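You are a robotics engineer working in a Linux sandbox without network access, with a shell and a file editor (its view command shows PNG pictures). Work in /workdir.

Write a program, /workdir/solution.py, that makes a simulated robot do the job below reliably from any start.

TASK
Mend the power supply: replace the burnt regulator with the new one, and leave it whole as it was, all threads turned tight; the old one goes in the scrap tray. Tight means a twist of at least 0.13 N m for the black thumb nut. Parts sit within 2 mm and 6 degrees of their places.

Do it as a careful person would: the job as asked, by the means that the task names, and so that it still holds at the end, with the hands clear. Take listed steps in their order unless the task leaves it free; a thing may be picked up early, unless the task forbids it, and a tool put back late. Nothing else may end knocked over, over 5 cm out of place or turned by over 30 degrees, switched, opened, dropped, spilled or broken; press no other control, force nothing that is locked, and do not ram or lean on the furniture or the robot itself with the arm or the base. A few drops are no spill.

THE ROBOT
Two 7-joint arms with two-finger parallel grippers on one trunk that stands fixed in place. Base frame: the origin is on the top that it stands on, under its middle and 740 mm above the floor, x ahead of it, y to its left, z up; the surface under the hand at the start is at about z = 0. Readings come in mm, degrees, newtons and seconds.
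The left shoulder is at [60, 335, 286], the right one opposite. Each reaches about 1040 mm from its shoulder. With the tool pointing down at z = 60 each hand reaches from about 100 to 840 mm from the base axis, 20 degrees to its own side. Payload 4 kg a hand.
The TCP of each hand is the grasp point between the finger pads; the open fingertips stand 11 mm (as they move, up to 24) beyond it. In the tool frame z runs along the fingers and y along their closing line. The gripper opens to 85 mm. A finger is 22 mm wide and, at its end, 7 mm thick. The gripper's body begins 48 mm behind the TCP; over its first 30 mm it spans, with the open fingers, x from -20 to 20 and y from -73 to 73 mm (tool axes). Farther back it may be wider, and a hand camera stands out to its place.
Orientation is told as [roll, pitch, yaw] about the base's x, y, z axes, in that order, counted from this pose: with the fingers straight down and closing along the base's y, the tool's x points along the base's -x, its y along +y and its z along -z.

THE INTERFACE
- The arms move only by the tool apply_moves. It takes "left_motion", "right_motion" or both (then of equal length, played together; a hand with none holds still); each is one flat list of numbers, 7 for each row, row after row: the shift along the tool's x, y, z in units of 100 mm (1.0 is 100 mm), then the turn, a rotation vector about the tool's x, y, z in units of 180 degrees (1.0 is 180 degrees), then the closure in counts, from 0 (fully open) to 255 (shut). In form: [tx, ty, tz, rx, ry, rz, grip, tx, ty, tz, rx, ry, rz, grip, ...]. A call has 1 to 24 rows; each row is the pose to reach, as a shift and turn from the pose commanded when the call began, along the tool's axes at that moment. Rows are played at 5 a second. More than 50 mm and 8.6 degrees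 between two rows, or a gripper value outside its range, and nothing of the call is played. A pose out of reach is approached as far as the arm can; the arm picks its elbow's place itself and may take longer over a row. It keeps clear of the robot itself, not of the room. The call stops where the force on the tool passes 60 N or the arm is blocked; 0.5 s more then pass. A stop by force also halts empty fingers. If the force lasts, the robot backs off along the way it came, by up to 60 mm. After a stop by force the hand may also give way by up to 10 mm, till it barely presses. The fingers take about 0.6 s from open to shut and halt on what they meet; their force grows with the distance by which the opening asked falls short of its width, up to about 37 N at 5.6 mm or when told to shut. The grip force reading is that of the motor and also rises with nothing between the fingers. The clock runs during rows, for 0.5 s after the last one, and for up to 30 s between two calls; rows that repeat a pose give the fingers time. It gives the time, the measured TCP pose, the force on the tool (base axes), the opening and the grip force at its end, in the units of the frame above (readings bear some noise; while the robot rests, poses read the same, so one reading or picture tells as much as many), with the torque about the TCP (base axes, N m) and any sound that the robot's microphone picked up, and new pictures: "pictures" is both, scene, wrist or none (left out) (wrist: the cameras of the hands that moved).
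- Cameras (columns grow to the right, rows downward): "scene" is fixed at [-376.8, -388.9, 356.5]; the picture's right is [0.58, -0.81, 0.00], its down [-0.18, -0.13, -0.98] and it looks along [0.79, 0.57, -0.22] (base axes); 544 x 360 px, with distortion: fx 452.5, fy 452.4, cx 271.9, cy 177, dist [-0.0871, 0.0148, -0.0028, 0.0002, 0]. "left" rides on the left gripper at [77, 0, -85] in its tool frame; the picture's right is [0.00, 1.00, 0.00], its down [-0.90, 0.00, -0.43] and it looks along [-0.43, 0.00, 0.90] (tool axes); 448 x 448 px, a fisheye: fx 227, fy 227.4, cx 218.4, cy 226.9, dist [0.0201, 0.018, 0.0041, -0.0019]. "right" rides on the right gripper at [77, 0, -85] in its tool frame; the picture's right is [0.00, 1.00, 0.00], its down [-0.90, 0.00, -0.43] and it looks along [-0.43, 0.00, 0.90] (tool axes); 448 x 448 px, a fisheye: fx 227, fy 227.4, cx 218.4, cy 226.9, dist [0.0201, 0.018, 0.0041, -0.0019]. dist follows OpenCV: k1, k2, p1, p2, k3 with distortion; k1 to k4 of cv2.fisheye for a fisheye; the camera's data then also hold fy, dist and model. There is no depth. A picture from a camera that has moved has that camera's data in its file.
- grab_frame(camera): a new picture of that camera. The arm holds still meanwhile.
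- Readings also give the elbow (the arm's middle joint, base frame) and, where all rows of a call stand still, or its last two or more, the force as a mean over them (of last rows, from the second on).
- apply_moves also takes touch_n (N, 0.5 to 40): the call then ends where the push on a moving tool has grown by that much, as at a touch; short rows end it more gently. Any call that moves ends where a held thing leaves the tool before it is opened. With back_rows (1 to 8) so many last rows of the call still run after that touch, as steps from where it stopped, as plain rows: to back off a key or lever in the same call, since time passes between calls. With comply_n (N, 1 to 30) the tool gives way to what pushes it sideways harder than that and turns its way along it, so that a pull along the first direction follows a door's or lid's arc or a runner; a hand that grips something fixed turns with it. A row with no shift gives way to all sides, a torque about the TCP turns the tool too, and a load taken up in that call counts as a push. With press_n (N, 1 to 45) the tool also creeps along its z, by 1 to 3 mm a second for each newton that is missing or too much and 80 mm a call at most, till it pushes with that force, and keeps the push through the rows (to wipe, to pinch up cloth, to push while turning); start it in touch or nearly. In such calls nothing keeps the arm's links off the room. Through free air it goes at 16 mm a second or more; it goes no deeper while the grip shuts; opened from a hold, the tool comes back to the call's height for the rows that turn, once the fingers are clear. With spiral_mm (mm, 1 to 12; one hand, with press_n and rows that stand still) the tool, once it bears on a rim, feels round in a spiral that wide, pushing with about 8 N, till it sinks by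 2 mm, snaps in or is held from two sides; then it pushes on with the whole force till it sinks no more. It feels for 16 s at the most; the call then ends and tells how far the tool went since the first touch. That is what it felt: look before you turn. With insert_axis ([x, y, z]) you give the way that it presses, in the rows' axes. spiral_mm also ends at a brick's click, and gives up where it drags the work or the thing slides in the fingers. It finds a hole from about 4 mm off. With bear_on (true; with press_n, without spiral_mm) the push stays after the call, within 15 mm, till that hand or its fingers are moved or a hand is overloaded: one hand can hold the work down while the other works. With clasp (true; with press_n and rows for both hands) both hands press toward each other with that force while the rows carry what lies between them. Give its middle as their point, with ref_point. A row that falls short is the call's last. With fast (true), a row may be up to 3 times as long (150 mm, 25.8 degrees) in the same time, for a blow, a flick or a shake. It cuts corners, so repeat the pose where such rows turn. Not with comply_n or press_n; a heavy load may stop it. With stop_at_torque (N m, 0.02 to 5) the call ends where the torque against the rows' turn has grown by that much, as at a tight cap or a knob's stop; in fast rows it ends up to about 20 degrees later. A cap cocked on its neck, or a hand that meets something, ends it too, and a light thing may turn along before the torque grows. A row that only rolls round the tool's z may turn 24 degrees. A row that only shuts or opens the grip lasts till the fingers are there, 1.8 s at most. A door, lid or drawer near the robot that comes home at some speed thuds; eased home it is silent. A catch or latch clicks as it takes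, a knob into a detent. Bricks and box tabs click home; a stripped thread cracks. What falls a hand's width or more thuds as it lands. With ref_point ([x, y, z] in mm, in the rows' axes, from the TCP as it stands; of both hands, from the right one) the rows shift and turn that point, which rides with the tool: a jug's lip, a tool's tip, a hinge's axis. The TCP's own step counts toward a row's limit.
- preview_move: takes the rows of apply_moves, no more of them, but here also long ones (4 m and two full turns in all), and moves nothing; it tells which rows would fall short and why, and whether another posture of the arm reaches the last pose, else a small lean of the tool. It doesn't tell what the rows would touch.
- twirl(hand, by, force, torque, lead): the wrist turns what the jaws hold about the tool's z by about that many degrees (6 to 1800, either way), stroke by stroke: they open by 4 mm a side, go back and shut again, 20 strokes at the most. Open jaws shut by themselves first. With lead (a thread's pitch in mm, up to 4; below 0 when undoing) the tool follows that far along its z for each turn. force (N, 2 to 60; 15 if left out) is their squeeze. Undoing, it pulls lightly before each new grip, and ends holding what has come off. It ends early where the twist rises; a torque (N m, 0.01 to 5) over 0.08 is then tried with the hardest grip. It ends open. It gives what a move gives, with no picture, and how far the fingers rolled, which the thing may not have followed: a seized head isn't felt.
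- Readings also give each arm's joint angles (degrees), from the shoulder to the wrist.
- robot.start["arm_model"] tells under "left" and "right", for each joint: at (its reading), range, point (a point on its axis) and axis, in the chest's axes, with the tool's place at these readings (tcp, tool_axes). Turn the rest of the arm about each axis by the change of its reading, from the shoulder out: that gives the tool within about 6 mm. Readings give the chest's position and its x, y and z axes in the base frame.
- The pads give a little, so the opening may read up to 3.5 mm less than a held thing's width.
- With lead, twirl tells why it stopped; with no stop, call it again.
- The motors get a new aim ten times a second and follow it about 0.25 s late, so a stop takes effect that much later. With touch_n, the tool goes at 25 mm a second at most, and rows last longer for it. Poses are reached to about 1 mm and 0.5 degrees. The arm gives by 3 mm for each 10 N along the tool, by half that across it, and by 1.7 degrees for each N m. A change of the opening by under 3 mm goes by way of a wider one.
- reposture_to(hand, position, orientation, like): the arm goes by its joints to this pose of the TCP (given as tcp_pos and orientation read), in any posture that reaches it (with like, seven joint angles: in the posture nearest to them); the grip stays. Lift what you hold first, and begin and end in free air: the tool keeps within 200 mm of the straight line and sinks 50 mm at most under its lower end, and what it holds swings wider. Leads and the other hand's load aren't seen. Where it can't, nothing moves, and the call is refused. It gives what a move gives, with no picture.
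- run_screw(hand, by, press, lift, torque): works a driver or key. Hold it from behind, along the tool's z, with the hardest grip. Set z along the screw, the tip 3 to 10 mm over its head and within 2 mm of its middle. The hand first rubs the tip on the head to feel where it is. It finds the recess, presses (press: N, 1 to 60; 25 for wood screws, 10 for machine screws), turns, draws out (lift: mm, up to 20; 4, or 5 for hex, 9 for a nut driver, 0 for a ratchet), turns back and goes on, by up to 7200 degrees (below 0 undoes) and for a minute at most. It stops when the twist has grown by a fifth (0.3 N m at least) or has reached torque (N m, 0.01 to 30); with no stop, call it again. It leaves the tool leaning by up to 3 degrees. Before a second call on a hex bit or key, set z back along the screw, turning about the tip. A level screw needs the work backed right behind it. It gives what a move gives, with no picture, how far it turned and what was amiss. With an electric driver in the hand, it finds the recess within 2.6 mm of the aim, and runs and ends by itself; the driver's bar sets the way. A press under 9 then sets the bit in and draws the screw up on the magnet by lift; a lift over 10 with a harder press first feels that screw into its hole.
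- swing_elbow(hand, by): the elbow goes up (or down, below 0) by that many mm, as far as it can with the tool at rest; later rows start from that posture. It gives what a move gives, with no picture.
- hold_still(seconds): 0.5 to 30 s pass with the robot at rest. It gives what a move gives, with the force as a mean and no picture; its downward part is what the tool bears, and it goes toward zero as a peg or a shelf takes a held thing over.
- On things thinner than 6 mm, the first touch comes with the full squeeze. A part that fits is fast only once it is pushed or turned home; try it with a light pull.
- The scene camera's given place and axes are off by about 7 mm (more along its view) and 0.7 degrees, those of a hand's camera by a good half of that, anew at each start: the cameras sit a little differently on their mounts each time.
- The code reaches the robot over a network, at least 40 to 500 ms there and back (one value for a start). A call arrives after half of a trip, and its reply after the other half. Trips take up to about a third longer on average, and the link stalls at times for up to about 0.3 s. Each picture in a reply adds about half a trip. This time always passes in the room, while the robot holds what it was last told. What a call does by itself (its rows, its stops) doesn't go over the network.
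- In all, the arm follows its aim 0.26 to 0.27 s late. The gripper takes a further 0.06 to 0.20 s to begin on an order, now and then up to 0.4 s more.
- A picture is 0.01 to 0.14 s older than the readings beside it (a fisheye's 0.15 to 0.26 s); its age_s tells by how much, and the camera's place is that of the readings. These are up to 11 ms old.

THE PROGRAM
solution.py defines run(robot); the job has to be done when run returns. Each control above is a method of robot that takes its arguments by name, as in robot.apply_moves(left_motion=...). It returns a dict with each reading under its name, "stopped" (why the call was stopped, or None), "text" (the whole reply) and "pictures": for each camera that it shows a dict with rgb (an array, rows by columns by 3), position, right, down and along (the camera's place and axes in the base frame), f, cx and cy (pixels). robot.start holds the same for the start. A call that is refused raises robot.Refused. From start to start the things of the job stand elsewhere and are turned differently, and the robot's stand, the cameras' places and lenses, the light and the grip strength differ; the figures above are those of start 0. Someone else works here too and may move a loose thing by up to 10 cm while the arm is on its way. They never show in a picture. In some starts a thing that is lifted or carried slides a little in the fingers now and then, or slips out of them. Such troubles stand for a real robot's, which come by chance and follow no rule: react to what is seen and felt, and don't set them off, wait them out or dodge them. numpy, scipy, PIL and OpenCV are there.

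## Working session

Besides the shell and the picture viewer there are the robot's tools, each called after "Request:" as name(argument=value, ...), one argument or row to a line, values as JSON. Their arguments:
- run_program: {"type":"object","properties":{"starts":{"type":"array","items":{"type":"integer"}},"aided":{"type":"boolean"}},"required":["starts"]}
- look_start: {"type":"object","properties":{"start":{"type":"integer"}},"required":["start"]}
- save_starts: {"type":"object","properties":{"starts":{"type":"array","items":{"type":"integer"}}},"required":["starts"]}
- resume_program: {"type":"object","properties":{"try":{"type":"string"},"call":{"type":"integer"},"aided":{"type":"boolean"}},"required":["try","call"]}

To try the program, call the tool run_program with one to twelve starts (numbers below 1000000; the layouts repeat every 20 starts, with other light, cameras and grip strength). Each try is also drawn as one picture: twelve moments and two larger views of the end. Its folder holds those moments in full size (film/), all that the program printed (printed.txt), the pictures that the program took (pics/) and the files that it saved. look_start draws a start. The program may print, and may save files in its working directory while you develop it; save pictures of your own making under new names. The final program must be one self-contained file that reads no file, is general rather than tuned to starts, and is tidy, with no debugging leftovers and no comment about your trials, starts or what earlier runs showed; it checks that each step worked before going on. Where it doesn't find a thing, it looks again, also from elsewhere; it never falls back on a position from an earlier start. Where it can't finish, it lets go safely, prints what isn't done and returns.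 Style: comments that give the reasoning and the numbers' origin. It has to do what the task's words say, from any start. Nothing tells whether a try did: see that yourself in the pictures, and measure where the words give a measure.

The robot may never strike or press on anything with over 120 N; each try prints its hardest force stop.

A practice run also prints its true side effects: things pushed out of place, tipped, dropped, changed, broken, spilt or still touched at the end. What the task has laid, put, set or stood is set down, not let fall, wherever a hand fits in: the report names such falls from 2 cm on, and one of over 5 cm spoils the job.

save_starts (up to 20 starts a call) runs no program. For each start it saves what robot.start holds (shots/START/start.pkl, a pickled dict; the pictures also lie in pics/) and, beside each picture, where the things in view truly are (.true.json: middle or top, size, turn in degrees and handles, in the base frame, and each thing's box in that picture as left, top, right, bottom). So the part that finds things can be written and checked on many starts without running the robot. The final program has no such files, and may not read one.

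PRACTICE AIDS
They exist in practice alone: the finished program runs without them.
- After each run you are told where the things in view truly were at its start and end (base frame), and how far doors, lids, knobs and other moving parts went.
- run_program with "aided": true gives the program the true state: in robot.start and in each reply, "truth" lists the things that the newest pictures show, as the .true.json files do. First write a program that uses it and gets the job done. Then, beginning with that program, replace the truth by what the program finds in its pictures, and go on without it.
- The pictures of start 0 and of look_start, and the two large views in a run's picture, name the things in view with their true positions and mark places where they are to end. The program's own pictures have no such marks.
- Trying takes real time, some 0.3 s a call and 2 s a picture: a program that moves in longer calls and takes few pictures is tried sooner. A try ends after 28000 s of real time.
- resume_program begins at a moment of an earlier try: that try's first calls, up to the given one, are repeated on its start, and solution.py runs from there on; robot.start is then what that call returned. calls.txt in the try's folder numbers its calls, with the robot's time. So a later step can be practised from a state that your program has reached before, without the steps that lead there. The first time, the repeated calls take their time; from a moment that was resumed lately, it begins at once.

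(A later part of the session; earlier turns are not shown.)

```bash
        self.arm.align(self.pose_of(part) @ grip, tolerance=0.6 if part.seated or isinstance(part, Nut) else 1.2)
        self.arm.close_on(part)
        self.take_hold(part, grip)

    def bring(self, part, goals):
        """Carry a part to above the handiest of its goal poses, and return that one. What one arm
        cannot do alone goes by way of a spot on the bench."""
        if self.arm.part is not part:
            self.pick(part, goals)
        self.arm.rise()
        route = self.handiest([[goal @ inv(self.arm.held)] for goal in goals], part.width + PLAY)
        if route is None:
            self.set_aside(goals[0])
            raise Upset(f"the {part.name} needs another grip")
        self.arm.travel(route[0])
        return route[0] @ self.arm.held

    def release(self, T):
        """Let go of the held part, which stands at T, and draw the hand straight up."""
        arm = self.arm
        part, arm.part = arm.part, None
        part.pose = T
        arm.open(part.width + PLAY)
        arm.rise()

    def set_down(self, goal):
        arm, part = self.arm, self.arm.part
        arm.descend(shifted(goal, dz=12) @ inv(arm.held))
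        if not arm.feel(shifted(goal, dz=-8) @ inv(arm.held)):
            raise Upset(f"nothing bears the {part.name}")
        self.release(upright(arm.tool @ arm.held, goal[2, 3]))
        self.sight(part)

    def set_aside(self, goal=None):
        arm = self.arm
        arm.rise()
        spot = self.free_spot(goal)
        for _ in range(3):  # the picture from above the spot may show that it is no longer free
            arm.travel(spot @ inv(arm.held))
            self.measure(self.look())
            foot = [(x * arm.part.size[0], y * arm.part.size[1], 0) for x in np.linspace(-1, 1, 9) for y in np.linspace(-1, 1, 5)]
            if self.bench.room(self.things())(apply(spot, foot)).min() >= 9:
                return self.set_down(spot)
            spot = self.free_spot(goal)
        raise Upset("the spots on the bench were taken")

    # ---- the nuts ----

    def longest_stroke(self, nut):
        """Half of the longest turn that the wrist can make over a nut's stud."""
        place = (self.case.seat_of(nut) @ nut.grips()[0])[:3, 3]
        for arm in self.free_arms():
            self.use(arm)
            for half in (130, 100, 70, 45):
                if arm.reaches(arm.facing(place, -half), arm.facing(place, half)):
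                    return half
        raise Failed(f"the wrist cannot turn the {nut.name}")

    def nut_grip(self, nut, turn, risen):
        """The tool's pose, in the frame of a nut's seat, when the nut has risen so far on its stud."""
        seat = self.case.seat_of(nut)
        return inv(seat) @ self.arm.facing((seat @ pose((0, 0, risen)) @ nut.grips()[0])[:3, 3], turn)

    def on_thread(self):
        """Pull at the gripped nut. The arm gives 3 mm for 10 N and scatters by 1 mm, so a thread
        that holds shows within 6 mm. Otherwise the nut is free, and has been lifted by that much."""
        return any(self.arm.pull(rise) > 2.5 for rise in (2, 2, 2))

    def unscrew(self, nut):
        half = self.longest_stroke(nut)
        arm = self.arm
        if not arm.calibrated:
            self.calibrate(self.case)
        lead = PITCH * 2 * half / 360
        self.reach_round(nut, self.nut_grip(nut, -half, nut.risen))
        for _ in range(int(2 * THREAD / lead)):
            arm.align(self.case.seat_of(nut) @ self.nut_grip(nut, -half, nut.risen), tolerance=1.0)
            arm.close_on(nut)
            if not arm.roll(2 * half, rise=lead):
                arm.open(nut.width + PLAY)
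                raise Upset("the hand was stopped")
            nut.risen = min(nut.risen + lead, THREAD)
            level = arm.aim[2, 3]
            if not self.on_thread():
                return self.take_hold(nut, self.nut_grip(nut, half, nut.risen + arm.tool[2, 3] - level))
            arm.open(nut.width + PLAY)
            arm.roll(-2 * half, rise=level - arm.aim[2, 3])
        raise Failed(f"the {nut.name} does not come off")

    def start_thread(self, nut):
        """Set a nut on its stud and turn it until the thread holds it; only then may the fingers open."""
        if self.arm.part is not nut:
            self.bring(nut, [self.case.seat_of(nut) @ pose(yaw=yaw) for yaw in range(0, 360, 45)])
        arm, half = self.arm, self.longest_stroke(nut)
        turned = upright(self.case.seat_of(nut) @ self.nut_grip(nut, half, 0) @ arm.held)
        self.aim_over_seat(nut, yaw_of(turned) - yaw_of(self.case.pose))
        if not arm.feel(shifted(arm.aim, dz=-nut.lead - 6)):
            raise Upset("the nut did not meet its stud")
        if nut.tried:
            arm.spiral()
        nut.tried = True
        arm.roll(-2 * half, rise=-2 - PITCH * 2 * half / 360, stop_at_torque=TIGHT)
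        if not self.on_thread():
            raise Upset("the thread did not catch")
        nut.seated, nut.risen, arm.part = True, THREAD - PITCH * 2 * half / 360, None
        self.case.rebuild()
        arm.open(nut.width + PLAY)
        return half

    def fasten(self, nut):
        if nut.seated:
            half = self.longest_stroke(nut)
            self.reach_round(nut, self.nut_grip(nut, half, nut.risen))
        else:
            half = self.start_thread(nut)
        arm, lead = self.arm, PITCH * 2 * half / 360
        for _ in range(int(2 * THREAD / lead)):
            self.regrip(nut, half)
            seated = not arm.roll(-2 * half, rise=-min(lead, nut.risen), stop_at_torque=0.1)
            nut.risen = max(nut.risen - lead, 0)
            arm.open(nut.width + PLAY)
            if seated:
                # The last twist goes slowly, so that the late stop does not overstrain the thread.
                self.regrip(nut, 30)
                tight = not arm.roll(-70, step=3, stop_at_torque=TIGHT)
                arm.open(nut.width + PLAY)
                if tight:
                    return self.check_nut(nut)
        raise Failed(f"the {nut.name} does not get tight")

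    def regrip(self, nut, turn):
        arm = self.arm
        goal = self.case.seat_of(nut) @ self.nut_grip(nut, turn, nut.risen)
        arm.roll(turn - arm.turn_at(arm.aim), rise=goal[2, 3] - arm.aim[2, 3])
        arm.align(goal, tolerance=1.0)
        arm.close_on(nut)

    def check_nut(self, nut):
        """A nut that binds before it is down on the cover is cross-threaded."""
        self.arm.rise()
        view = self.sight(self.case)
        del view.hiders[self.case]
        seat = self.case.seat_of(nut)
        found = max((fit([view], nut, shifted(seat, dz=dz), (0.3, 0.3, 5, 0, 0, 0)) for dz in (0, 2, 4)), key=lambda found: found.score)
        if found.pose[2, 3] - seat[2, 3] > 2.5:
            raise Failed(f"the {nut.name} binds before it is down")

    # ---- the steps ----

    def survey(self):
        wanted = (self.case, self.new, self.tray)
        if self.arm is None:
            for arm in self.arms:
                view = self.view(arm, self.robot.start["pictures"][arm.side])
                for thing in wanted:
                    if thing.pose is None:
                        self.spot(view, thing)

        def effort(arm):
            """Most of the work is at the case, so that counts most."""
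            return sum(weight * arm.strain(thing.pose[:2, 3]) for weight, thing in zip((3, 1, 1), wanted) if thing.pose is not None)

        for thing in wanted:
            if thing.pose is None:
                self.use(min(self.arms, key=effort))
                self.find(thing)
        self.use(min(self.arms, key=effort))
        self.case.find_front(self.calibrate(self.case))

    def take_off(self, part):
        if part.seated and isinstance(part, Nut):
            self.unscrew(part)
        elif part.seated:
            self.pick(part)
        elif self.arm.part is not part:
            self.find(part)
            if part.pose[2, 3] < 1:
                return
            self.pick(part)
        self.set_aside()

    def scrap(self):
        part, tray = self.burnt, self.tray
        if part.lost:
            self.find(part)
        if part.pose is None or np.any(np.abs(apply(inv(tray.pose), part.pose[:3, 3])[:2]) > (45, 35)):
            goal = self.bring(part, [tray.pose @ pose((0, 0, tray.floor), yaw) for yaw in range(0, 360, 45)])
            self.measure(self.sight(tray))
            self.set_down(pose((*tray.pose[:2, 3], tray.floor), yaw_of(goal)))

    def aim_over_seat(self, part, yaw=0.0):
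        """Bring the held part to just above its guides, measuring it and the case in the same pictures."""
        arm = self.arm

        def over_seat(clearance):
            return self.case.seat_of(part) @ pose((0, 0, part.lead + clearance), yaw) @ inv(arm.held)

        arm.travel(over_seat(0))
        self.measure(self.sight(self.case))
        arm.align(arm.above(over_seat(0)), tolerance=1.5)
        arm.descend(over_seat(9))
        view = self.look()
        self.track(view, self.case)  # the cover hides too much of the case; then the last fit stands
        self.measure(view)
        arm.align(over_seat(3))

    def install(self, part):
        self.bring(part, [self.case.seat_of(part)])
        arm = self.arm
        self.aim_over_seat(part)
        arm.feel(shifted(arm.aim, dz=-part.lead - 7))
        for spirals in range(3):  # the cover has two sets of guides: the rails, then the studs
            self.measure(self.look())
            if (arm.tool @ arm.held)[2, 3] < part.seat[2] + 2:
                break
            if spirals == 2:
                raise Upset(f"the {part.name} does not go home")
            arm.spiral()
        self.release(arm.tool @ arm.held)
        view = self.sight(self.case)
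        found = best_fit(view, part, self.case.seat_of(part), FREE, drops=(0, -4, -8))
        miss = untwist(inv(self.case.seat_of(part)) @ found.pose)
        if found.score < 0.5 or np.hypot(*miss[:2]) > 2 or miss[2] > 2.5 or np.abs(miss[3:]).max() > 4:
            part.pose, part.lost = found.pose, found.score < 0.5
            raise Upset(f"the {part.name} does not sit right")
        part.pose, part.seated = None, True
        self.case.rebuild()

    def let_go(self):
        """Leave the bench safe: set down what is held, and lift the hand clear."""
        arm = self.arm
        if arm.part:
            try:
                self.set_aside()
            except (Upset, Failed, self.robot.Refused):
                if arm.part:
                    arm.feel(shifted(arm.aim, dz=-(arm.tool @ arm.held)[2, 3] - 5), step=4)
                    self.release(arm.tool @ arm.held)
        arm.open(max(arm.opening, arm.gap + PLAY) if arm.gap < 60 else 85)
        arm.rise(280)


def run(robot):
    job = Job(robot)
    to_do = list(job.steps())
    try:
        while to_do:
            job.attempt(*to_do[0][1:])
            del to_do[0]
        print("Done: the new regulator is in, the supply is closed, and the burnt one is in the scrap tray.")
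    except (Failed, robot.Refused) as trouble:
        print(f"Stopped: {trouble}. Not done: {'; '.join(name for name, *_ in to_do)}.")
    try:
        job.let_go()
    except (Upset, robot.Refused) as trouble:
        print(f"The hand is not clear: {trouble}.")
E
python3 - <<'E'
s=open('p2_things.py').read()
s=s.replace('''    symmetry = 180

    def __init__(self):''','''    symmetry = 180
    lost = False  # it has fallen, and pose is where it was let go

    def __init__(self):''')
s=s.replace('''    grip_yaw = 0
    seated = False
''','''    grip_yaw = 0
    play_in_hand = (6, 0.5, 6, 0.5, 5, 0.5)  # the pads hold its y, and its turns about x and z
    seated = False
''')
s=s.replace('''    width, tips, lead = 22, 2.5, 7
''','''    width, tips, lead = 22, 2.5, 7
    play_in_hand = (1, 1, 5, 0, 0, 0)  # too little of it shows for more
    risen, tried = 0.0, False  # how far it is up its stud, and whether it has been set on it before
''')
s=s.replace('''  # held by its handle
''','''  # held by its handle
    play_in_hand = (0.5, 6, 6, 5, 1, 0.5)
''')
s=s.replace('''class Bench:''','''def on_mat(view, thing, T):
    """Whether a fair share of the thing's surroundings is mat, unlike those of the leaflet's drawings."""
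    at = np.linspace(0, 2 * np.pi, 40)
    ring = apply(upright(T), (np.hypot(*thing.size[:2]) + 10) * np.stack([np.cos(at), np.sin(at), 0 * at], 1))
    return view.has_tint(ring, "mat").mean() > 0.25


class Bench:''')
open('p2_things.py','w').write(s)
E
cat > z_debug.py <<'E'


# ======================= development only =======================
import builtins, pickle, time, os, traceback
_log=open('log.txt','w'); _S=dict(n=0,t=0,truth=[],pic=None,t0=time.time(),base=0)
def log(*a): builtins.print(f"[{_S['n']} {_S['t']:.0f}]",*a,file=_log); _log.flush()
def print(*a): builtins.print(f"[{_S['n']}]",*a); log('PRINT',*a)
def P(T): return None if T is None else ' '.join(f'{v:.1f}' for v in np.r_[T[:3,3],yaw_of(T),tilt_of(T)])
class Spy:
    def __init__(s,r): s._r=r; s.start=r.start; s.Refused=r.Refused
    def __getattr__(s,name):
        f=getattr(s._r,name)
        def g(**k):
            _S['n']+=1
            try: r=f(**k)
            except s.Refused as e: log('REFUSED',name,e); raise
            _S['t']=r.get('t',_S['t'])
            if name=='grab_frame': _S['truth']=r.get('truth',[])
            if name=='preview_move' and 'every row' not in r['text']: log('  preview',r['text'][:170])
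            if name=='apply_moves':
                side='left' if 'left_motion' in k else 'right'; o={a:b for a,b in k.items() if not a.endswith('motion')}
                extra=[l for l in r['text'].split('\n') if not l.startswith(('left','right','chest','t:','stopped'))]
                if r['stopped'] or extra or 'spiral_mm' in o or 'stop_at_torque' in o:
                    log('  move',o,r[side+'_tcp_pos'],r[side+'_orientation'],'F',r[side+'_ft_force'],'T',r[side+'_torque'],'gap',r[side+'_finger_gap'],(r['stopped'] or '')[:75],*extra)
            return r
        return g
_NAMES={'power supply':'power supply case','new regulator':'regulator','cover':'supply cover','fan':'cooling fan','first nut':'black thumb nut','second nut':'black thumb nut'}
def tru(thing,T):
    c=[t for t in _S['truth'] if t['name']==_NAMES.get(thing.name,thing.name) and 'centre' in t]
    if not c or T is None: return ''
    t=min(c,key=lambda t:np.hypot(*(T[:2,3]-t['centre'][:2]))); xy=np.array(t['centre'][:2])
    if thing.name=='power supply': xy=xy+6*np.array([-np.sin(np.radians(t['yaw'])),np.cos(np.radians(t['yaw']))])
    return f"TRUE {xy.round(1)} z{t['foot_top_z'][0]} y{t['yaw']} t{t['tilt']}"
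def _wrap(cls,name,after):
    f=getattr(cls,name)
    def g(s,*a,**k):
        r=f(s,*a,**k); after(s,r,*a,**k); return r
    setattr(cls,name,g)
_bf=best_fit
def best_fit(*a,**k):
    r=_bf(*a,**k); _S['fit']=r; return r
_wrap(Job,'track',lambda s,r,v,t: t.pose is not None and log(' track',t.name,r,f"{_S['fit'].score:.2f}" if 'fit' in _S else '',P(t.pose),tru(t,t.pose)))
_sp=Job.spot
def _spot(s,v,t):
    before=t.pose; r=_sp(s,v,t)
    if not r or before is None or apart(before,t.pose)>8: log(' spot',t.name,r,P(t.pose),tru(t,t.pose))
    return r
Job.spot=_spot
_wrap(Job,'measure',lambda s,r,v: log(' measure',s.arm.part.name,f"{_S['fit'].score:.2f}",'held',s.arm.held[:3,3].round(1),P(s.arm.tool@s.arm.held),tru(s.arm.part,s.arm.tool@s.arm.held)))
_wrap(Job,'calibrate',lambda s,r,t: log(' calibrated',s.arm.side,s.arm.mount.round(2),P(t.pose),[round(fit([v],t,t.pose,reaches=(2,)).score,2) for v in r]))
_wrap(Job,'free_spot',lambda s,r,g: log(' free_spot',P(r)))
_wrap(Job,'take_hold',lambda s,r,p,g: log(' hold',p.name,s.arm.side,P(s.arm.tool),'turn',round(s.arm.turn_at(s.arm.tool)),'held',s.arm.held[:3,3].round(1),'gap',s.arm.gap,'F',s.arm.reading('ft_force')))
_wrap(Job,'longest_stroke',lambda s,r,n: log(' stroke',r))
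_wrap(Job,'check_nut',lambda s,r,n: log(' check_nut'))
_wrap(Arm,'pull',lambda s,r,d: log('  pull',round(r,1),s.reading('tcp_pos'),s.reading('ft_force')))
_wrap(Arm,'park',lambda s,r: log(' parked',s.side))
_wrap(Job,'install',lambda s,r,p: log(' seated',p.name,f"{_S['fit'].score:.2f}",untwist(inv(s.case.seat_of(p))@_S['fit'].pose).round(1),tru(p,s.case.seat_of(p))))
def _dump(job,name):
    r=job.robot; job.robot=None
    for a in job.arms: a.robot=None; rep=a.reply; a.reply={k:v for k,v in rep.items() if k!='pictures'}
    def flat(o): return {k:v for k,v in o.__dict__.items() if k not in('shape','parts','part')}
    d=dict(n=_S['n'],arms=[flat(a) for a in job.arms],part=[job.parts.index(a.part) if a.part else None for a in job.arms],arm=job.arms.index(job.arm) if job.arm else None,
           things=[flat(t) for t in (job.case,job.tray,*job.parts)],bare=np.packbits(job.bench.bare))
    pickle.dump(d,open(name,'wb')); job.robot=r
    for a in job.arms: a.robot=r
def _load(job,name):
    d=pickle.load(open(name,'rb')); _S['n']=d['n']
    for a,x,p in zip(job.arms,d['arms'],d['part']):
        a.__dict__.update(x); a.robot=job.robot; a.part=None if p is None else job.parts[p]
    job.arm=job.arms[d['arm']]
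    for t,x in zip((job.case,job.tray,*job.parts),d['things']): t.__dict__.update(x)
    job.case.rebuild(); job.bench.bare=np.unpackbits(d['bare'])[:job.bench.bare.size].reshape(job.bench.bare.shape).astype(bool)
_steps=Job.steps
def steps(s):
    all_=list(_steps(s))
    if RESUME: _load(s,RESUME[0])
    out=[]
    for i,(name,f,a) in enumerate(all_):
        if (RESUME and i<RESUME[1]) or i>LAST: continue
        def g(*a,i=i,name=name,f=f):
            log(f'STEP {i}',name,f'real {time.time()-_S["t0"]:.0f}'); _dump(s,f'state_{_S["n"]}_{i}.pkl'); return (HOOK.get(i) or f)(*((s,) if HOOK.get(i) else ()),*a)
        out.append((name,g,a))
    return out
Job.steps=steps
RESUME=None; LAST=99; HOOK={}
_run=run
def run(robot):
    try: _run(Spy(robot))
    except Exception: log(traceback.format_exc()); raise
    log('END real',round(time.time()-_S['t0']))
E
cat > build.sh <<'E'
#!/bin/bash
# build.sh [final | extra python lines]
cd /workdir/dev
if [ "$1" = final ]; then cat p[0-4]_*.py > ../solution.py; else cat p[0-4]_*.py z_debug.py > ../solution.py; echo "$1" >> ../solution.py; fi
python3 -m py_compile ../solution.py && (python3 -m pyflakes ../solution.py 2>/dev/null | head); wc -l ../solution.py
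E
chmod +x build.sh; ./build.sh "LAST=1"; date
```

```text
1390 ../solution.py
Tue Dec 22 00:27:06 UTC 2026
```

Request:
run_program(
  starts=[0],
  aided=true,
)

```text
start 0: the program ran to its end; ended at 256 s after 131 calls; force stops 0; side effects: none; picture: runs/014_start0/film.png
truly, at the start (base frame, mm): power supply case middle [285.0, 149.0, 55.0], turned -100.0 degrees; regulator middle [160.0, 57.0, 7.0], turned 171.0 degrees; supply cover middle [290.0, 148.0, 84.0], turned -100.0 degrees; black thumb nut middle [299.0, 199.0, 109.0], turned -100.0 degrees; black thumb nut middle [282.0, 96.0, 109.0], turned -100.0 degrees; scrap tray top [307.0, -84.0, 4.0], turned -44.0 degrees; oscilloscope scale knob middle [574.0, 531.0, 115.0], turned to 0.0 degrees (shut 0.0, open 270.0); oscilloscope time knob middle [576.0, 489.0, 115.0], turned to 0.0 degrees (shut 0.0, open 270.0); oscilloscope level knob middle [575.0, 511.0, 72.0], turned to 0.0 degrees (shut 0.0, open 270.0); scrap tray middle [307.0, -84.0, 13.0], turned -44.0 degrees; fifth socket switch middle [756.0, 435.0, 337.0], turned to -7.0 degrees (shut -7.0, open 7.0); power supply leaflet middle [565.0, 116.0, 133.0], turned -93.0 degrees; sixth socket switch middle [756.0, 405.0, 337.0], turned to 7.0 degrees (shut -7.0, open 7.0); oscilloscope middle [644.0, 620.0, 80.0], turned -87.0 degrees; oscilloscope power button middle [569.0, 741.0, 19.0], slid to -0.0 (shut 0.0, open 2.0); tool box lid middle [613.0, -380.0, 167.0], turned to -0.0 degrees (shut 0.0, open 105.0)
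truly, at the end (base frame, mm): power supply case middle [285.0, 148.0, 55.0], turned -99.0 degrees; regulator middle [160.0, 57.0, 7.0], turned 171.0 degrees; supply cover middle [291.0, 147.0, 84.0], turned -99.0 degrees; black thumb nut middle [300.0, 198.0, 109.0], turned -99.0 degrees; black thumb nut middle [122.0, 152.0, 6.0], turned 40.0 degrees; scrap tray top [307.0, -84.0, 4.0], turned -44.0 degrees; oscilloscope scale knob middle [574.0, 531.0, 115.0], turned to 0.0 degrees (shut 0.0, open 270.0); oscilloscope time knob middle [576.0, 489.0, 115.0], turned to 0.0 degrees (shut 0.0, open 270.0); oscilloscope level knob middle [575.0, 511.0, 72.0], turned to 0.0 degrees (shut 0.0, open 270.0); scrap tray middle [307.0, -84.0, 13.0], turned -44.0 degrees; oscilloscope middle [644.0, 620.0, 80.0], turned -87.0 degrees
truly, parts that move: oscilloscope scale knob turns from 0 (shut) to 270 (open) degrees: 0 at the start, 0 to 0 on the way, 0 at the end; oscilloscope time knob turns from 0 (shut) to 270 (open) degrees: 0 at the start, 0 to 0 on the way, 0 at the end; oscilloscope level knob turns from 0 (shut) to 270 (open) degrees: 0 at the start, 0 to 0 on the way, 0 at the end; fifth socket switch turns from -7 (shut) to 7 (open) degrees: -7 at the start, -7 to -7 on the way, -7 at the end; sixth socket switch turns from -7 (shut) to 7 (open) degrees: 7 at the start, 7 to 7 on the way, 7 at the end; oscilloscope power button slides from 0 (shut) to 2 (open) mm: -0 at the start, -0 to -0 on the way, -0 at the end; tool box lid turns from 0 (shut) to 105 (open) degrees: -0 at the start, -0 to -0 on the way, -0 at the end
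[92] Trying again: nothing bears the first nut.
[99] Trying again: nothing bears the first nut.
[106] Trying again: nothing bears the first nut.
[113] Trying again: nothing bears the first nut.
[119] Trying again: the first nut slipped out.
[129] Done: the new regulator is in, the supply is closed, and the burnt one is in the scrap tray.
```

```bash
cd /workdir; d=$(ls -d runs/* | tail -1); echo $d; cat $d/log.txt | cut -c1-260
```

```text
runs/014_start0
[0 0] STEP 0 look over the bench real 0
[0 0]  spot power supply True 292.0 141.9 0.0 80.3 0.0 
[0 0]  spot new regulator True 161.5 49.8 0.0 171.3 0.0 
[0 0]  spot scrap tray True 308.4 -90.9 0.0 136.2 0.0 
[2 9]  parked left
[3 9]   preview right hand would fall short: row 4, 5 (row 4: joint 6, 7 at its end (1 is at the shoulder); short by 4.0 mm and 19.0 degrees; another posture of the arm reaches the last 
[8 16]  track power supply False 0.44 292.0 141.9 0.0 80.3 0.0 TRUE [290.9 148. ] z0.0 y-100.0 t0
[8 16]  spot power supply True 290.4 152.7 0.0 80.2 0.0 TRUE [290.9 148. ] z0.0 y-100.0 t0
[13 23]  track power supply True 0.80 286.4 146.7 0.0 80.4 0.0 TRUE [290.9 148. ] z0.0 y-100.0 t0
[18 29]  track power supply True 0.80 290.0 142.1 0.0 80.2 0.0 TRUE [290.9 148. ] z0.0 y-100.0 t0
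[18 29]  calibrated right [ 4.42  2.23  2.4   0.28  0.12 -0.01] 291.3 147.2 0.0 80.3 0.0 [0.84, 0.79, 0.79]
[18 29] STEP 1 take off the first nut real 42
[19 29]  stroke 130
[24 40]  track power supply True 0.86 290.9 146.9 0.0 -99.7 0.0 TRUE [290.9 148. ] z0.0 y-100.0 t0
[27 42]  track power supply True 0.82 290.8 146.8 0.0 -99.6 0.0 TRUE [290.9 148. ] z0.0 y-100.0 t0
[31 50]   pull -0.4 [281.2, 96.4, 131.2] [-1.8, -3.1, 1.3]
[32 52]   pull 3.7 [281.2, 96.4, 131.2] [-1.4, -1.4, -5.3]
[39 66]   pull 2.2 [280.9, 96.0, 130.7] [-2.7, 1.9, -3.7]
[40 67]   pull 6.2 [280.9, 96.1, 130.7] [-3.4, 1.6, -7.2]
[47 82]   pull 3.8 [281.9, 96.0, 131.3] [-2.6, 0.9, -4.6]
[54 96]   pull 7.6 [282.2, 95.9, 131.9] [-1.1, 5.8, -8.2]
[59 108]   pull 1.7 [281.7, 95.8, 133.7] [-2.0, 2.2, -1.9]
[60 110]   pull 6.0 [281.7, 95.8, 133.7] [-1.6, 3.5, -6.1]
[66 123]   pull 4.0 [282.2, 95.8, 133.5] [-3.0, 5.3, -4.0]
[73 137]   pull 5.2 [282.1, 95.4, 133.9] [-0.7, 1.4, -6.8]
[78 149]   pull 7.2 [282.2, 95.6, 133.6] [-1.9, 3.6, -7.0]
[83 161]   pull 0.2 [282.3, 95.2, 136.6] [0.2, 0.9, 0.2]
[84 162]   pull -0.0 [283.0, 94.3, 138.6] [-0.2, 0.6, -0.2]
[85 164]   pull -0.3 [282.3, 94.9, 140.8] [-0.8, 0.1, 0.3]
[85 164]  hold first nut right 282.3 94.9 140.8 12.4 179.8 turn 130 held [ 0.1  0.  37.8] gap 22.1 F [-0.8, 0.1, 0.3]
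[87 165]  free_spot 120.0 152.0 0.0 -149.3 0.0
[90 170]  measure first nut 0.14 held [ 0.1  0.  37.8] 121.9 151.9 135.7 -149.0 0.2 TRUE [122. 152.] z146.0 y32.0 t1
[92 179] PRINT Trying again: nothing bears the first nut.
[92 179] STEP 1 take off the first nut real 276
[94 182]  free_spot 120.0 152.0 0.0 -149.3 0.0
[97 186]  measure first nut 0.14 held [ 0.1  0.  37.8] 119.6 152.0 134.4 -149.4 0.3 TRUE [120. 152.] z145.0 y32.0 t1
[99 195] PRINT Trying again: nothing bears the first nut.
[99 195] STEP 1 take off the first nut real 297
[101 198]  free_spot 120.0 152.0 0.0 -149.3 0.0
[104 202]  measure first nut 0.08 held [ 0.1  0.  37.8] 119.7 152.6 134.7 -149.4 0.2 TRUE [120. 152.] z145.0 y32.0 t0
[106 211] PRINT Trying again: nothing bears the first nut.
[106 211] STEP 1 take off the first nut real 320
[108 214]  free_spot 120.0 152.0 0.0 -149.3 0.0
[111 218]  measure first nut 0.09 held [ 0.1  0.  37.8] 120.1 152.0 134.3 -149.4 0.1 TRUE [120. 152.] z145.0 y32.0 t0
[113 227] PRINT Trying again: nothing bears the first nut.
[113 227] STEP 1 take off the first nut real 343
[115 231]  free_spot 120.0 152.0 0.0 -149.3 0.0
[118 234]  measure first nut 0.14 held [ 0.1  0.  37.8] 119.7 151.6 136.6 -149.5 0.1 TRUE [120. 151.] z147.0 y32.0 t0
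[119 238]   move {'touch_n': 6} [121.7, 152.8, 118.6] [0.0, 0.0, -37.2] F [-0.4, 0.8, -0.4] T [0.0, -0.01, 0.03] gap 0.2 stopped in row 5 (right hand): the held thing left the tool; the commanded  heard: thud
[119 238] PRINT Trying again: the first nut slipped out.
[119 238] STEP 1 take off the first nut real 360
[124 244]  track first nut False 0.14 121.6 152.9 80.8 -149.5 0.1 TRUE [122. 152.] z0.0 y40.0 t0
[124 244]  spot first nut False 121.6 152.9 80.8 -149.5 0.1 TRUE [122. 152.] z0.0 y40.0 t0
[129 252]  track first nut False 0.27 121.6 152.9 80.8 -149.5 0.1 TRUE [122. 152.] z0.0 y40.0 t0
[129 252] PRINT Done: the new regulator is in, the supply is closed, and the burnt one is in the scrap tray.
[131 256] END real 383
```

```bash
cd /workdir; wc -l dev/p*.py dev/z_debug.py; cat dev/p0_head.py dev/p1_vision.py
```

```text
   18 dev/p0_head.py
  317 dev/p1_vision.py
  263 dev/p2_things.py
  203 dev/p3_arm.py
  498 dev/p4_job.py
   90 dev/z_debug.py
 1389 total
"""Mend the power supply: swap its burnt regulator for the new one and close it again.

The leaflet builds the supply in the order regulator, heat sink, fan, cover, two thumb nuts. The
parts come off in the reverse order, wait on free spots of the bench, and go back the way round
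they were. All seeing is done with the hand cameras: a thing is first picked out by its tint, then
a model of its edges is fitted to the picture. A held part is measured in the same picture as the
case, so neither a camera error nor a slide in the fingers spoils the aim. Every step is checked,
and is repeated from a fresh look if something has moved, slipped or is in the way.

Units are mm, degrees, N and N m.
"""

from collections import namedtuple

import cv2
import numpy as np
from scipy import ndimage
from scipy.spatial.transform import Rotation
# --------------------------------------------------------------------------
# Poses: 4x4 matrices, mm and degrees
# --------------------------------------------------------------------------

TOOL_DOWN = np.diag([-1.0, 1.0, -1.0])  # tool axes at roll = pitch = yaw = 0


def pose(xyz=(0, 0, 0), yaw=0.0):
    """An upright frame at xyz, turned by yaw about the vertical."""
    c, s = np.cos(np.radians(yaw)), np.sin(np.radians(yaw))
    return np.array([[c, -s, 0, xyz[0]], [s, c, 0, xyz[1]], [0, 0, 1, xyz[2]], [0, 0, 0, 1.0]])


def twist(v):
    """The pose for a shift v[:3] and a rotation vector v[3:]."""
    T = np.eye(4)
    T[:3, :3] = cv2.Rodrigues(np.radians(np.asarray(v[3:], float)))[0]
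    T[:3, 3] = v[:3]
    return T


def untwist(T):
    return np.r_[T[:3, 3], Rotation.from_matrix(T[:3, :3]).as_rotvec(degrees=True)]


def inv(T):
    out = np.eye(4)
    out[:3, :3] = T[:3, :3].T
    out[:3, 3] = -T[:3, :3].T @ T[:3, 3]
    return out


def apply(T, points):
    return np.asarray(points, float) @ T[:3, :3].T + T[:3, 3]


def shifted(T, dx=0.0, dy=0.0, dz=0.0):
    """T moved along the base's axes."""
    return pose((dx, dy, dz)) @ T


def yaw_of(T):
    """Heading of a part or of the tool, taken from its y axis (both have it level)."""
    return float(np.degrees(np.arctan2(-T[0, 1], T[1, 1])))


def tilt_of(T):
    return float(np.degrees(np.arccos(np.clip(T[2, 2], -1, 1))))


def wrap(angle):
    return (angle + 180.0) % 360.0 - 180.0


def upright(T, z=0.0):
    """A thing at T, stood level at height z."""
    return pose((T[0, 3], T[1, 3], z), yaw_of(T))


def apart(A, B):
    """The level distance between two poses."""
    return float(np.linalg.norm(A[:2, 3] - B[:2, 3]))


def tool_pose(xyz, yaw):
    """The tool pointing straight down."""
    T = pose(xyz, yaw)
    T[:3, :3] = T[:3, :3] @ TOOL_DOWN
    return T


def tip_reach(gap):
    """How far the fingertips stand beyond the TCP (measured by touching the table)."""
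    return float(np.interp(gap, [0, 11, 25, 38.5, 52, 65, 85], [23.9, 24.3, 23.9, 22.7, 20.5, 17.7, 10.9]))


# --------------------------------------------------------------------------
# Shapes: what a camera can see of a thing
# --------------------------------------------------------------------------

UP = (0.0, 0.0, 1.0)


class Shape:
    """Points along a thing's edges, and solid blocks that hide what lies behind them.

    Each point has the edge's direction, the normals of the two faces that meet there (it shows
    if either faces the camera), and a shade: +1 if the left side of the edge, seen from outside,
    is the brighter one, -1 if it is the darker one, 0 if that depends on the background.
    """

    def __init__(self):
        self.table = np.zeros((0, 13))
        self.blocks = np.zeros((0, 2, 3))

    def _add(self, points, along, face1, face2, shade):
        columns = [np.broadcast_to(c, points.shape) for c in (points, along, face1, face2)]
        self.table = np.vstack([self.table, np.hstack(columns + [np.full((len(points), 1), shade)])])

    def line(self, a, b, face1=UP, face2=UP, shade=0, margin=2.0, step=3.0):
        a, b = np.array(a, float), np.array(b, float)
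        length = np.linalg.norm(b - a)
        at = np.linspace(margin, length - margin, max(2, round((length - 2 * margin) / step) + 1))
        self._add(a + np.outer(at, b - a) / length, (b - a) / length, face1, face2, shade)

    def rectangle(self, half_x, half_y, z, face=UP, **more):
        """The level edges of a box, counter-clockwise."""
        corners = [(half_x, -half_y, z), (half_x, half_y, z), (-half_x, half_y, z), (-half_x, -half_y, z)]
        for i, side in enumerate([(1, 0, 0), (0, 1, 0), (-1, 0, 0), (0, -1, 0)]):
            self.line(corners[i], corners[(i + 1) % 4], face, side, **more)

    def circle(self, x, y, z, radius, lean=0, shade=0, step=2.0):
        """A level circle, counter-clockwise, on a face that leans outward by so many degrees."""
        at = np.linspace(0, 2 * np.pi, max(8, round(2 * np.pi * radius / step)), endpoint=False)
        out = np.stack([np.cos(at), np.sin(at), 0 * at], 1)
        face = np.cos(np.radians(lean)) * np.array(UP) + np.sin(np.radians(lean)) * out
        self._add(np.array([x, y, z]) + radius * out, np.cross(UP, out), face, face, shade)

    def block(self, half_x, half_y, z0, z1, x=0.0, y=0.0):
        self.blocks = np.vstack([self.blocks, [[[x - half_x, y - half_y, z0], [x + half_x, y + half_y, z1]]]])

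    def join(self, other, offset):
        self.table = np.vstack([self.table, other.table + np.r_[offset, np.zeros(10)]])
        self.blocks = np.vstack([self.blocks, other.blocks + offset])


def hand_shape(gap):
    """The gripper as blocks in the tool frame: pads, the links behind them, and the body."""
    shape, tip = Shape(), tip_reach(gap)
    for side in (-1, 1):
        shape.block(12.5, 8, tip - 45, tip + 1, y=side * (gap / 2 + 7))
        shape.block(14, 25, tip - 70, tip - 40, y=side * (gap / 2 + 24))
        shape.block(21, 25, -100, tip - 50, y=side * (gap / 2 + 22))
    shape.block(22, 50, -100, tip - 60 - 0.3 * (85 - gap))
    return shape


# --------------------------------------------------------------------------
# Pictures and fitting shapes to them
# --------------------------------------------------------------------------

class View:
    """One picture of a hand's fisheye camera.

    mount is the camera's calibrated correction of its given place, shared by all its pictures.
    hiders maps the hand and the things on the table to (shape, pose): they can hide an edge.
    mat is the colour of the bench mat to this camera, against which all tints are judged.
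    """

    def __init__(self, picture, mount, hiders, mat=None):
        self.rgb = picture["rgb"].astype(np.float32)
        self.given = np.eye(4)
        axes = np.array([picture["right"], picture["down"], picture["along"]], float).T
        self.given[:3, :3] = Rotation.from_matrix(axes).as_matrix()
        self.given[:3, 3] = picture["position"]
        self.focal = np.array([picture["f"], picture["fy"]], float)
        self.centre = np.array([picture["cx"], picture["cy"]], float)
        self.dist = np.array(picture["dist"], float)
        self.mount, self.hiders = mount, hiders
        self.mat = self._commonest_green() if mat is None else mat

    def _commonest_green(self):
        rgb = self.rgb.reshape(-1, 3)
        return np.median(rgb[(rgb[:, 1] > 1.15 * rgb[:, 0]) & (rgb[:, 1] > rgb[:, 2]) & (rgb[:, 1] > 50)], axis=0)

    def camera(self):
        return self.given @ twist(self.mount)

    def pixels(self, points):
        """Pixels of points in the camera's frame (OpenCV's fisheye model)."""
        r = np.hypot(points[..., 0], points[..., 1]) + 1e-9
        angle = np.minimum(np.arctan2(r, points[..., 2]), 1.5)
        k, a2 = self.dist, angle * angle
        bent = angle * (1 + a2 * (k[0] + a2 * (k[1] + a2 * (k[2] + a2 * k[3]))))
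        return points[..., :2] * (bent / r)[..., None] * self.focal + self.centre

    def project(self, points):
        return self.pixels(apply(inv(self.camera()), points))

    def sees(self, points, but=None, also=()):
        """Which base-frame points lie in the lens's round image and behind no hider (but one)."""
        px = self.project(points)
        seen = np.all((px > 6) & (px < np.array(self.rgb.shape[1::-1]) - 7), -1)
        seen &= np.linalg.norm(px - self.centre, axis=-1) < 1.08 * self.focal[0]
        eye = self.camera()[:3, 3]
        for shape, T in [hider for key, hider in self.hiders.items() if key is not but] + list(also):
            start = apply(inv(T), eye)
            ray = (apply(inv(T), points[seen]) - start + 1e-9).T
            hidden = np.zeros(ray.shape[1], bool)
            for low, high in shape.blocks:
                a, b = (low - start)[:, None] / ray, (high - start)[:, None] / ray
                enter, leave = np.minimum(a, b).max(0), np.maximum(a, b).min(0)
                hidden |= (enter < leave) & (leave > 0) & (enter < 0.99)
            seen[seen] = ~hidden
        return seen

    def colours(self, px):
        px = np.asarray(px, np.float32)
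        rgb = cv2.remap(self.rgb, px.reshape(len(px), -1, 2), None, cv2.INTER_CUBIC, borderMode=cv2.BORDER_REPLICATE)
        return rgb.reshape(px.shape[:-1] + (3,))

    def has_tint(self, points, tint):
        """Which points show a tint. Log ratios to the mat cancel the camera's gain and cast.

        Grey things have about 0.4 more red against green than the mat, and the tray has 2 more.
        Shadow dims the mat by up to 0.9. The blue cover counts as dark, like its slots and handle.
        """
        ratio = np.log((np.maximum(self.colours(self.project(points)), 0) + 6) / (self.mat + 6))
        light = ratio[..., 1]
        red, blue = ratio[..., 0] - light, ratio[..., 2] - light
        mat = (np.hypot(red, blue) < 0.19) & (light > -1.0)
        return {
            "mat": mat,
            "solid": ~mat,
            "red": red > 0.95,
            "pale": (red > 0.19) & (red < 0.8) & (light > -0.55),
            "dark": ~mat & (red < 0.95) & ((light < -0.55) | (blue > red + 0.15)),
        }[tint]

    def visible_edges(self, thing, T):
        table = thing.shape.table
        to_eye = apply(inv(T), self.camera()[:3, 3]) - table[:, :3]
        to_eye /= np.linalg.norm(to_eye, axis=1, keepdims=True)
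        facing = np.maximum((to_eye * table[:, 6:9]).sum(1), (to_eye * table[:, 9:12]).sum(1))
        return table[(facing > 0.12) & self.sees(apply(T, table[:, :3]), but=thing, also=[(thing.shape, T)])]


class Edges:
    """For each visible edge point of a thing, the picture's colour steps within reach px of it."""

    KEEP = 4  # candidates for each point

    def __init__(self, view, thing, T, reach):
        table = view.visible_edges(thing, T)
        self.view, self.points = view, table[:, :3]
        self.px = view.project(apply(T, self.points))
        along = view.project(apply(T, self.points + 0.2 * table[:, 3:6])) - self.px
        along /= np.linalg.norm(along, axis=1, keepdims=True) + 1e-9
        self.normal = np.stack([along[:, 1], -along[:, 0]], 1)  # to the edge's left
        self.offset = self.strength = np.zeros((0, self.KEEP))
        if not len(table):
            return
        at = np.arange(-reach - 1.5, reach + 1.6, 0.5)
        across = self.px[:, None] + at[None, :, None] * self.normal[:, None]
        profile = sum(view.colours(across + k * along[:, None]) for k in (-1, 0, 1)) / 3
        step = profile[:, 2:] - profile[:, :-2]
        size = np.linalg.norm(step, axis=2)
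        size[step.sum(2) * table[:, 12:13] < 0] = 0
        left, mid, right = size[:, :-2], size[:, 1:-1], size[:, 2:]
        # Steps are weighed against the brightness around them, so that shadow does not hide them.
        contrast = mid / (profile[:, 2:-2].mean(2) + 25)
        contrast[(mid < left) | (mid <= right) | (contrast < 0.05)] = 0
        exact = at[2:-2] + 0.25 * (left - right) / np.minimum(left - 2 * mid + right, -1e-6)
        best = np.argsort(-contrast, axis=1)[:, :self.KEEP]
        self.offset = np.take_along_axis(exact, best, 1)
        self.strength = np.minimum(np.take_along_axis(contrast, best, 1) / 0.25, 1)

    def place(self, T, camera):
        """Where the points fall along their normals if the thing is at T."""
        return ((self.view.pixels(apply(inv(camera) @ T, self.points)) - self.px) * self.normal).sum(1)

    def match(self, placed, scale):
        """Each point's miss against its likeliest candidate, and a robust weight for it."""
        miss = self.offset - placed[:, None]
        weight = self.strength / (1 + (miss / scale) ** 2) ** 2
        best = weight.argmax(1)[:, None]
        return np.take_along_axis(miss, best, 1)[:, 0], np.take_along_axis(weight, best, 1)[:, 0]


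# A fitted pose; score is the share of the visible edge points that lie on a clear colour step.
Fit = namedtuple("Fit", "pose score")

FLAT = (30, 30, 0, 0, 0, 30)  # a thing that stands on a known level: x, y and yaw are free
ROUGH = (30, 30, 6, 1, 1, 30)  # the same, to a camera whose place is not calibrated yet
FREE = (10, 10, 10, 10, 10, 10)
MOUNT_SPREAD = (4, 4, 4, 0.5, 0.5, 0.5)  # a little over the stated error of a hand camera's place


def fit(views, thing, T, spread=FLAT, reaches=(5, 2.5), calibrate=False):
    """Move a thing's shape from the pose T until its edges lie on the pictures' colour steps.

    spread tells how far the thing may plausibly be from T, along and about its own axes (0 holds
    that axis). With calibrate, the camera's mount is fitted too, and changed in place.
    """
    mount = views[0].mount
    spread = np.r_[spread, MOUNT_SPREAD if calibrate else np.zeros(6)]
    free = np.flatnonzero(spread)
    x = np.r_[np.zeros(6), mount]

    def placed(x):
        at, on_hand = T @ twist(x[:6]), twist(x[6:])
        return [e.place(at, e.view.given @ on_hand) for e in edges]

    def matched(now, scale):
        return [np.concatenate(v) for v in zip(*[e.match(p, scale) for e, p in zip(edges, now)])]

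    for reach in reaches:
        edges = [Edges(view, thing, T @ twist(x[:6]), reach) for view in views]
        now = placed(x)
        nudged = [np.concatenate(placed(x + 0.01 * np.eye(12)[i])) for i in free]
        slopes = (np.stack(nudged, 1) - np.concatenate(now)[:, None]) / 0.01
        for scale in np.geomspace(0.8 * reach, 0.2 * reach + 0.2, 6):
            miss, weight = matched(now, scale)
            normal = slopes.T @ (slopes * weight[:, None]) + np.diag(spread[free] ** -2.0)
            x[free] += np.linalg.solve(normal, slopes.T @ (weight * miss) - x[free] / spread[free] ** 2)
            now = placed(x)
        mount[:] = x[6:]
    miss, weight = matched(now, 1.0)
    on_edge = (np.abs(miss) < 0.8) & (weight > 0.3)
    return Fit(T @ twist(x[:6]), float(on_edge.sum() / max(len(miss), 30)))


def best_fit(view, thing, T, spread, drops=(0,)):
    """Fit from several starts, because the rows of fins and slots along x also match when shifted."""
    starts = [T @ pose((dx, 0, -drop)) for drop in drops for dx in (0, -4, 4)]
    best = max((fit([view], thing, start, spread) for start in starts), key=lambda found: found.score)
    return fit([view], thing, best.pose, spread, reaches=(2.5,))
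```

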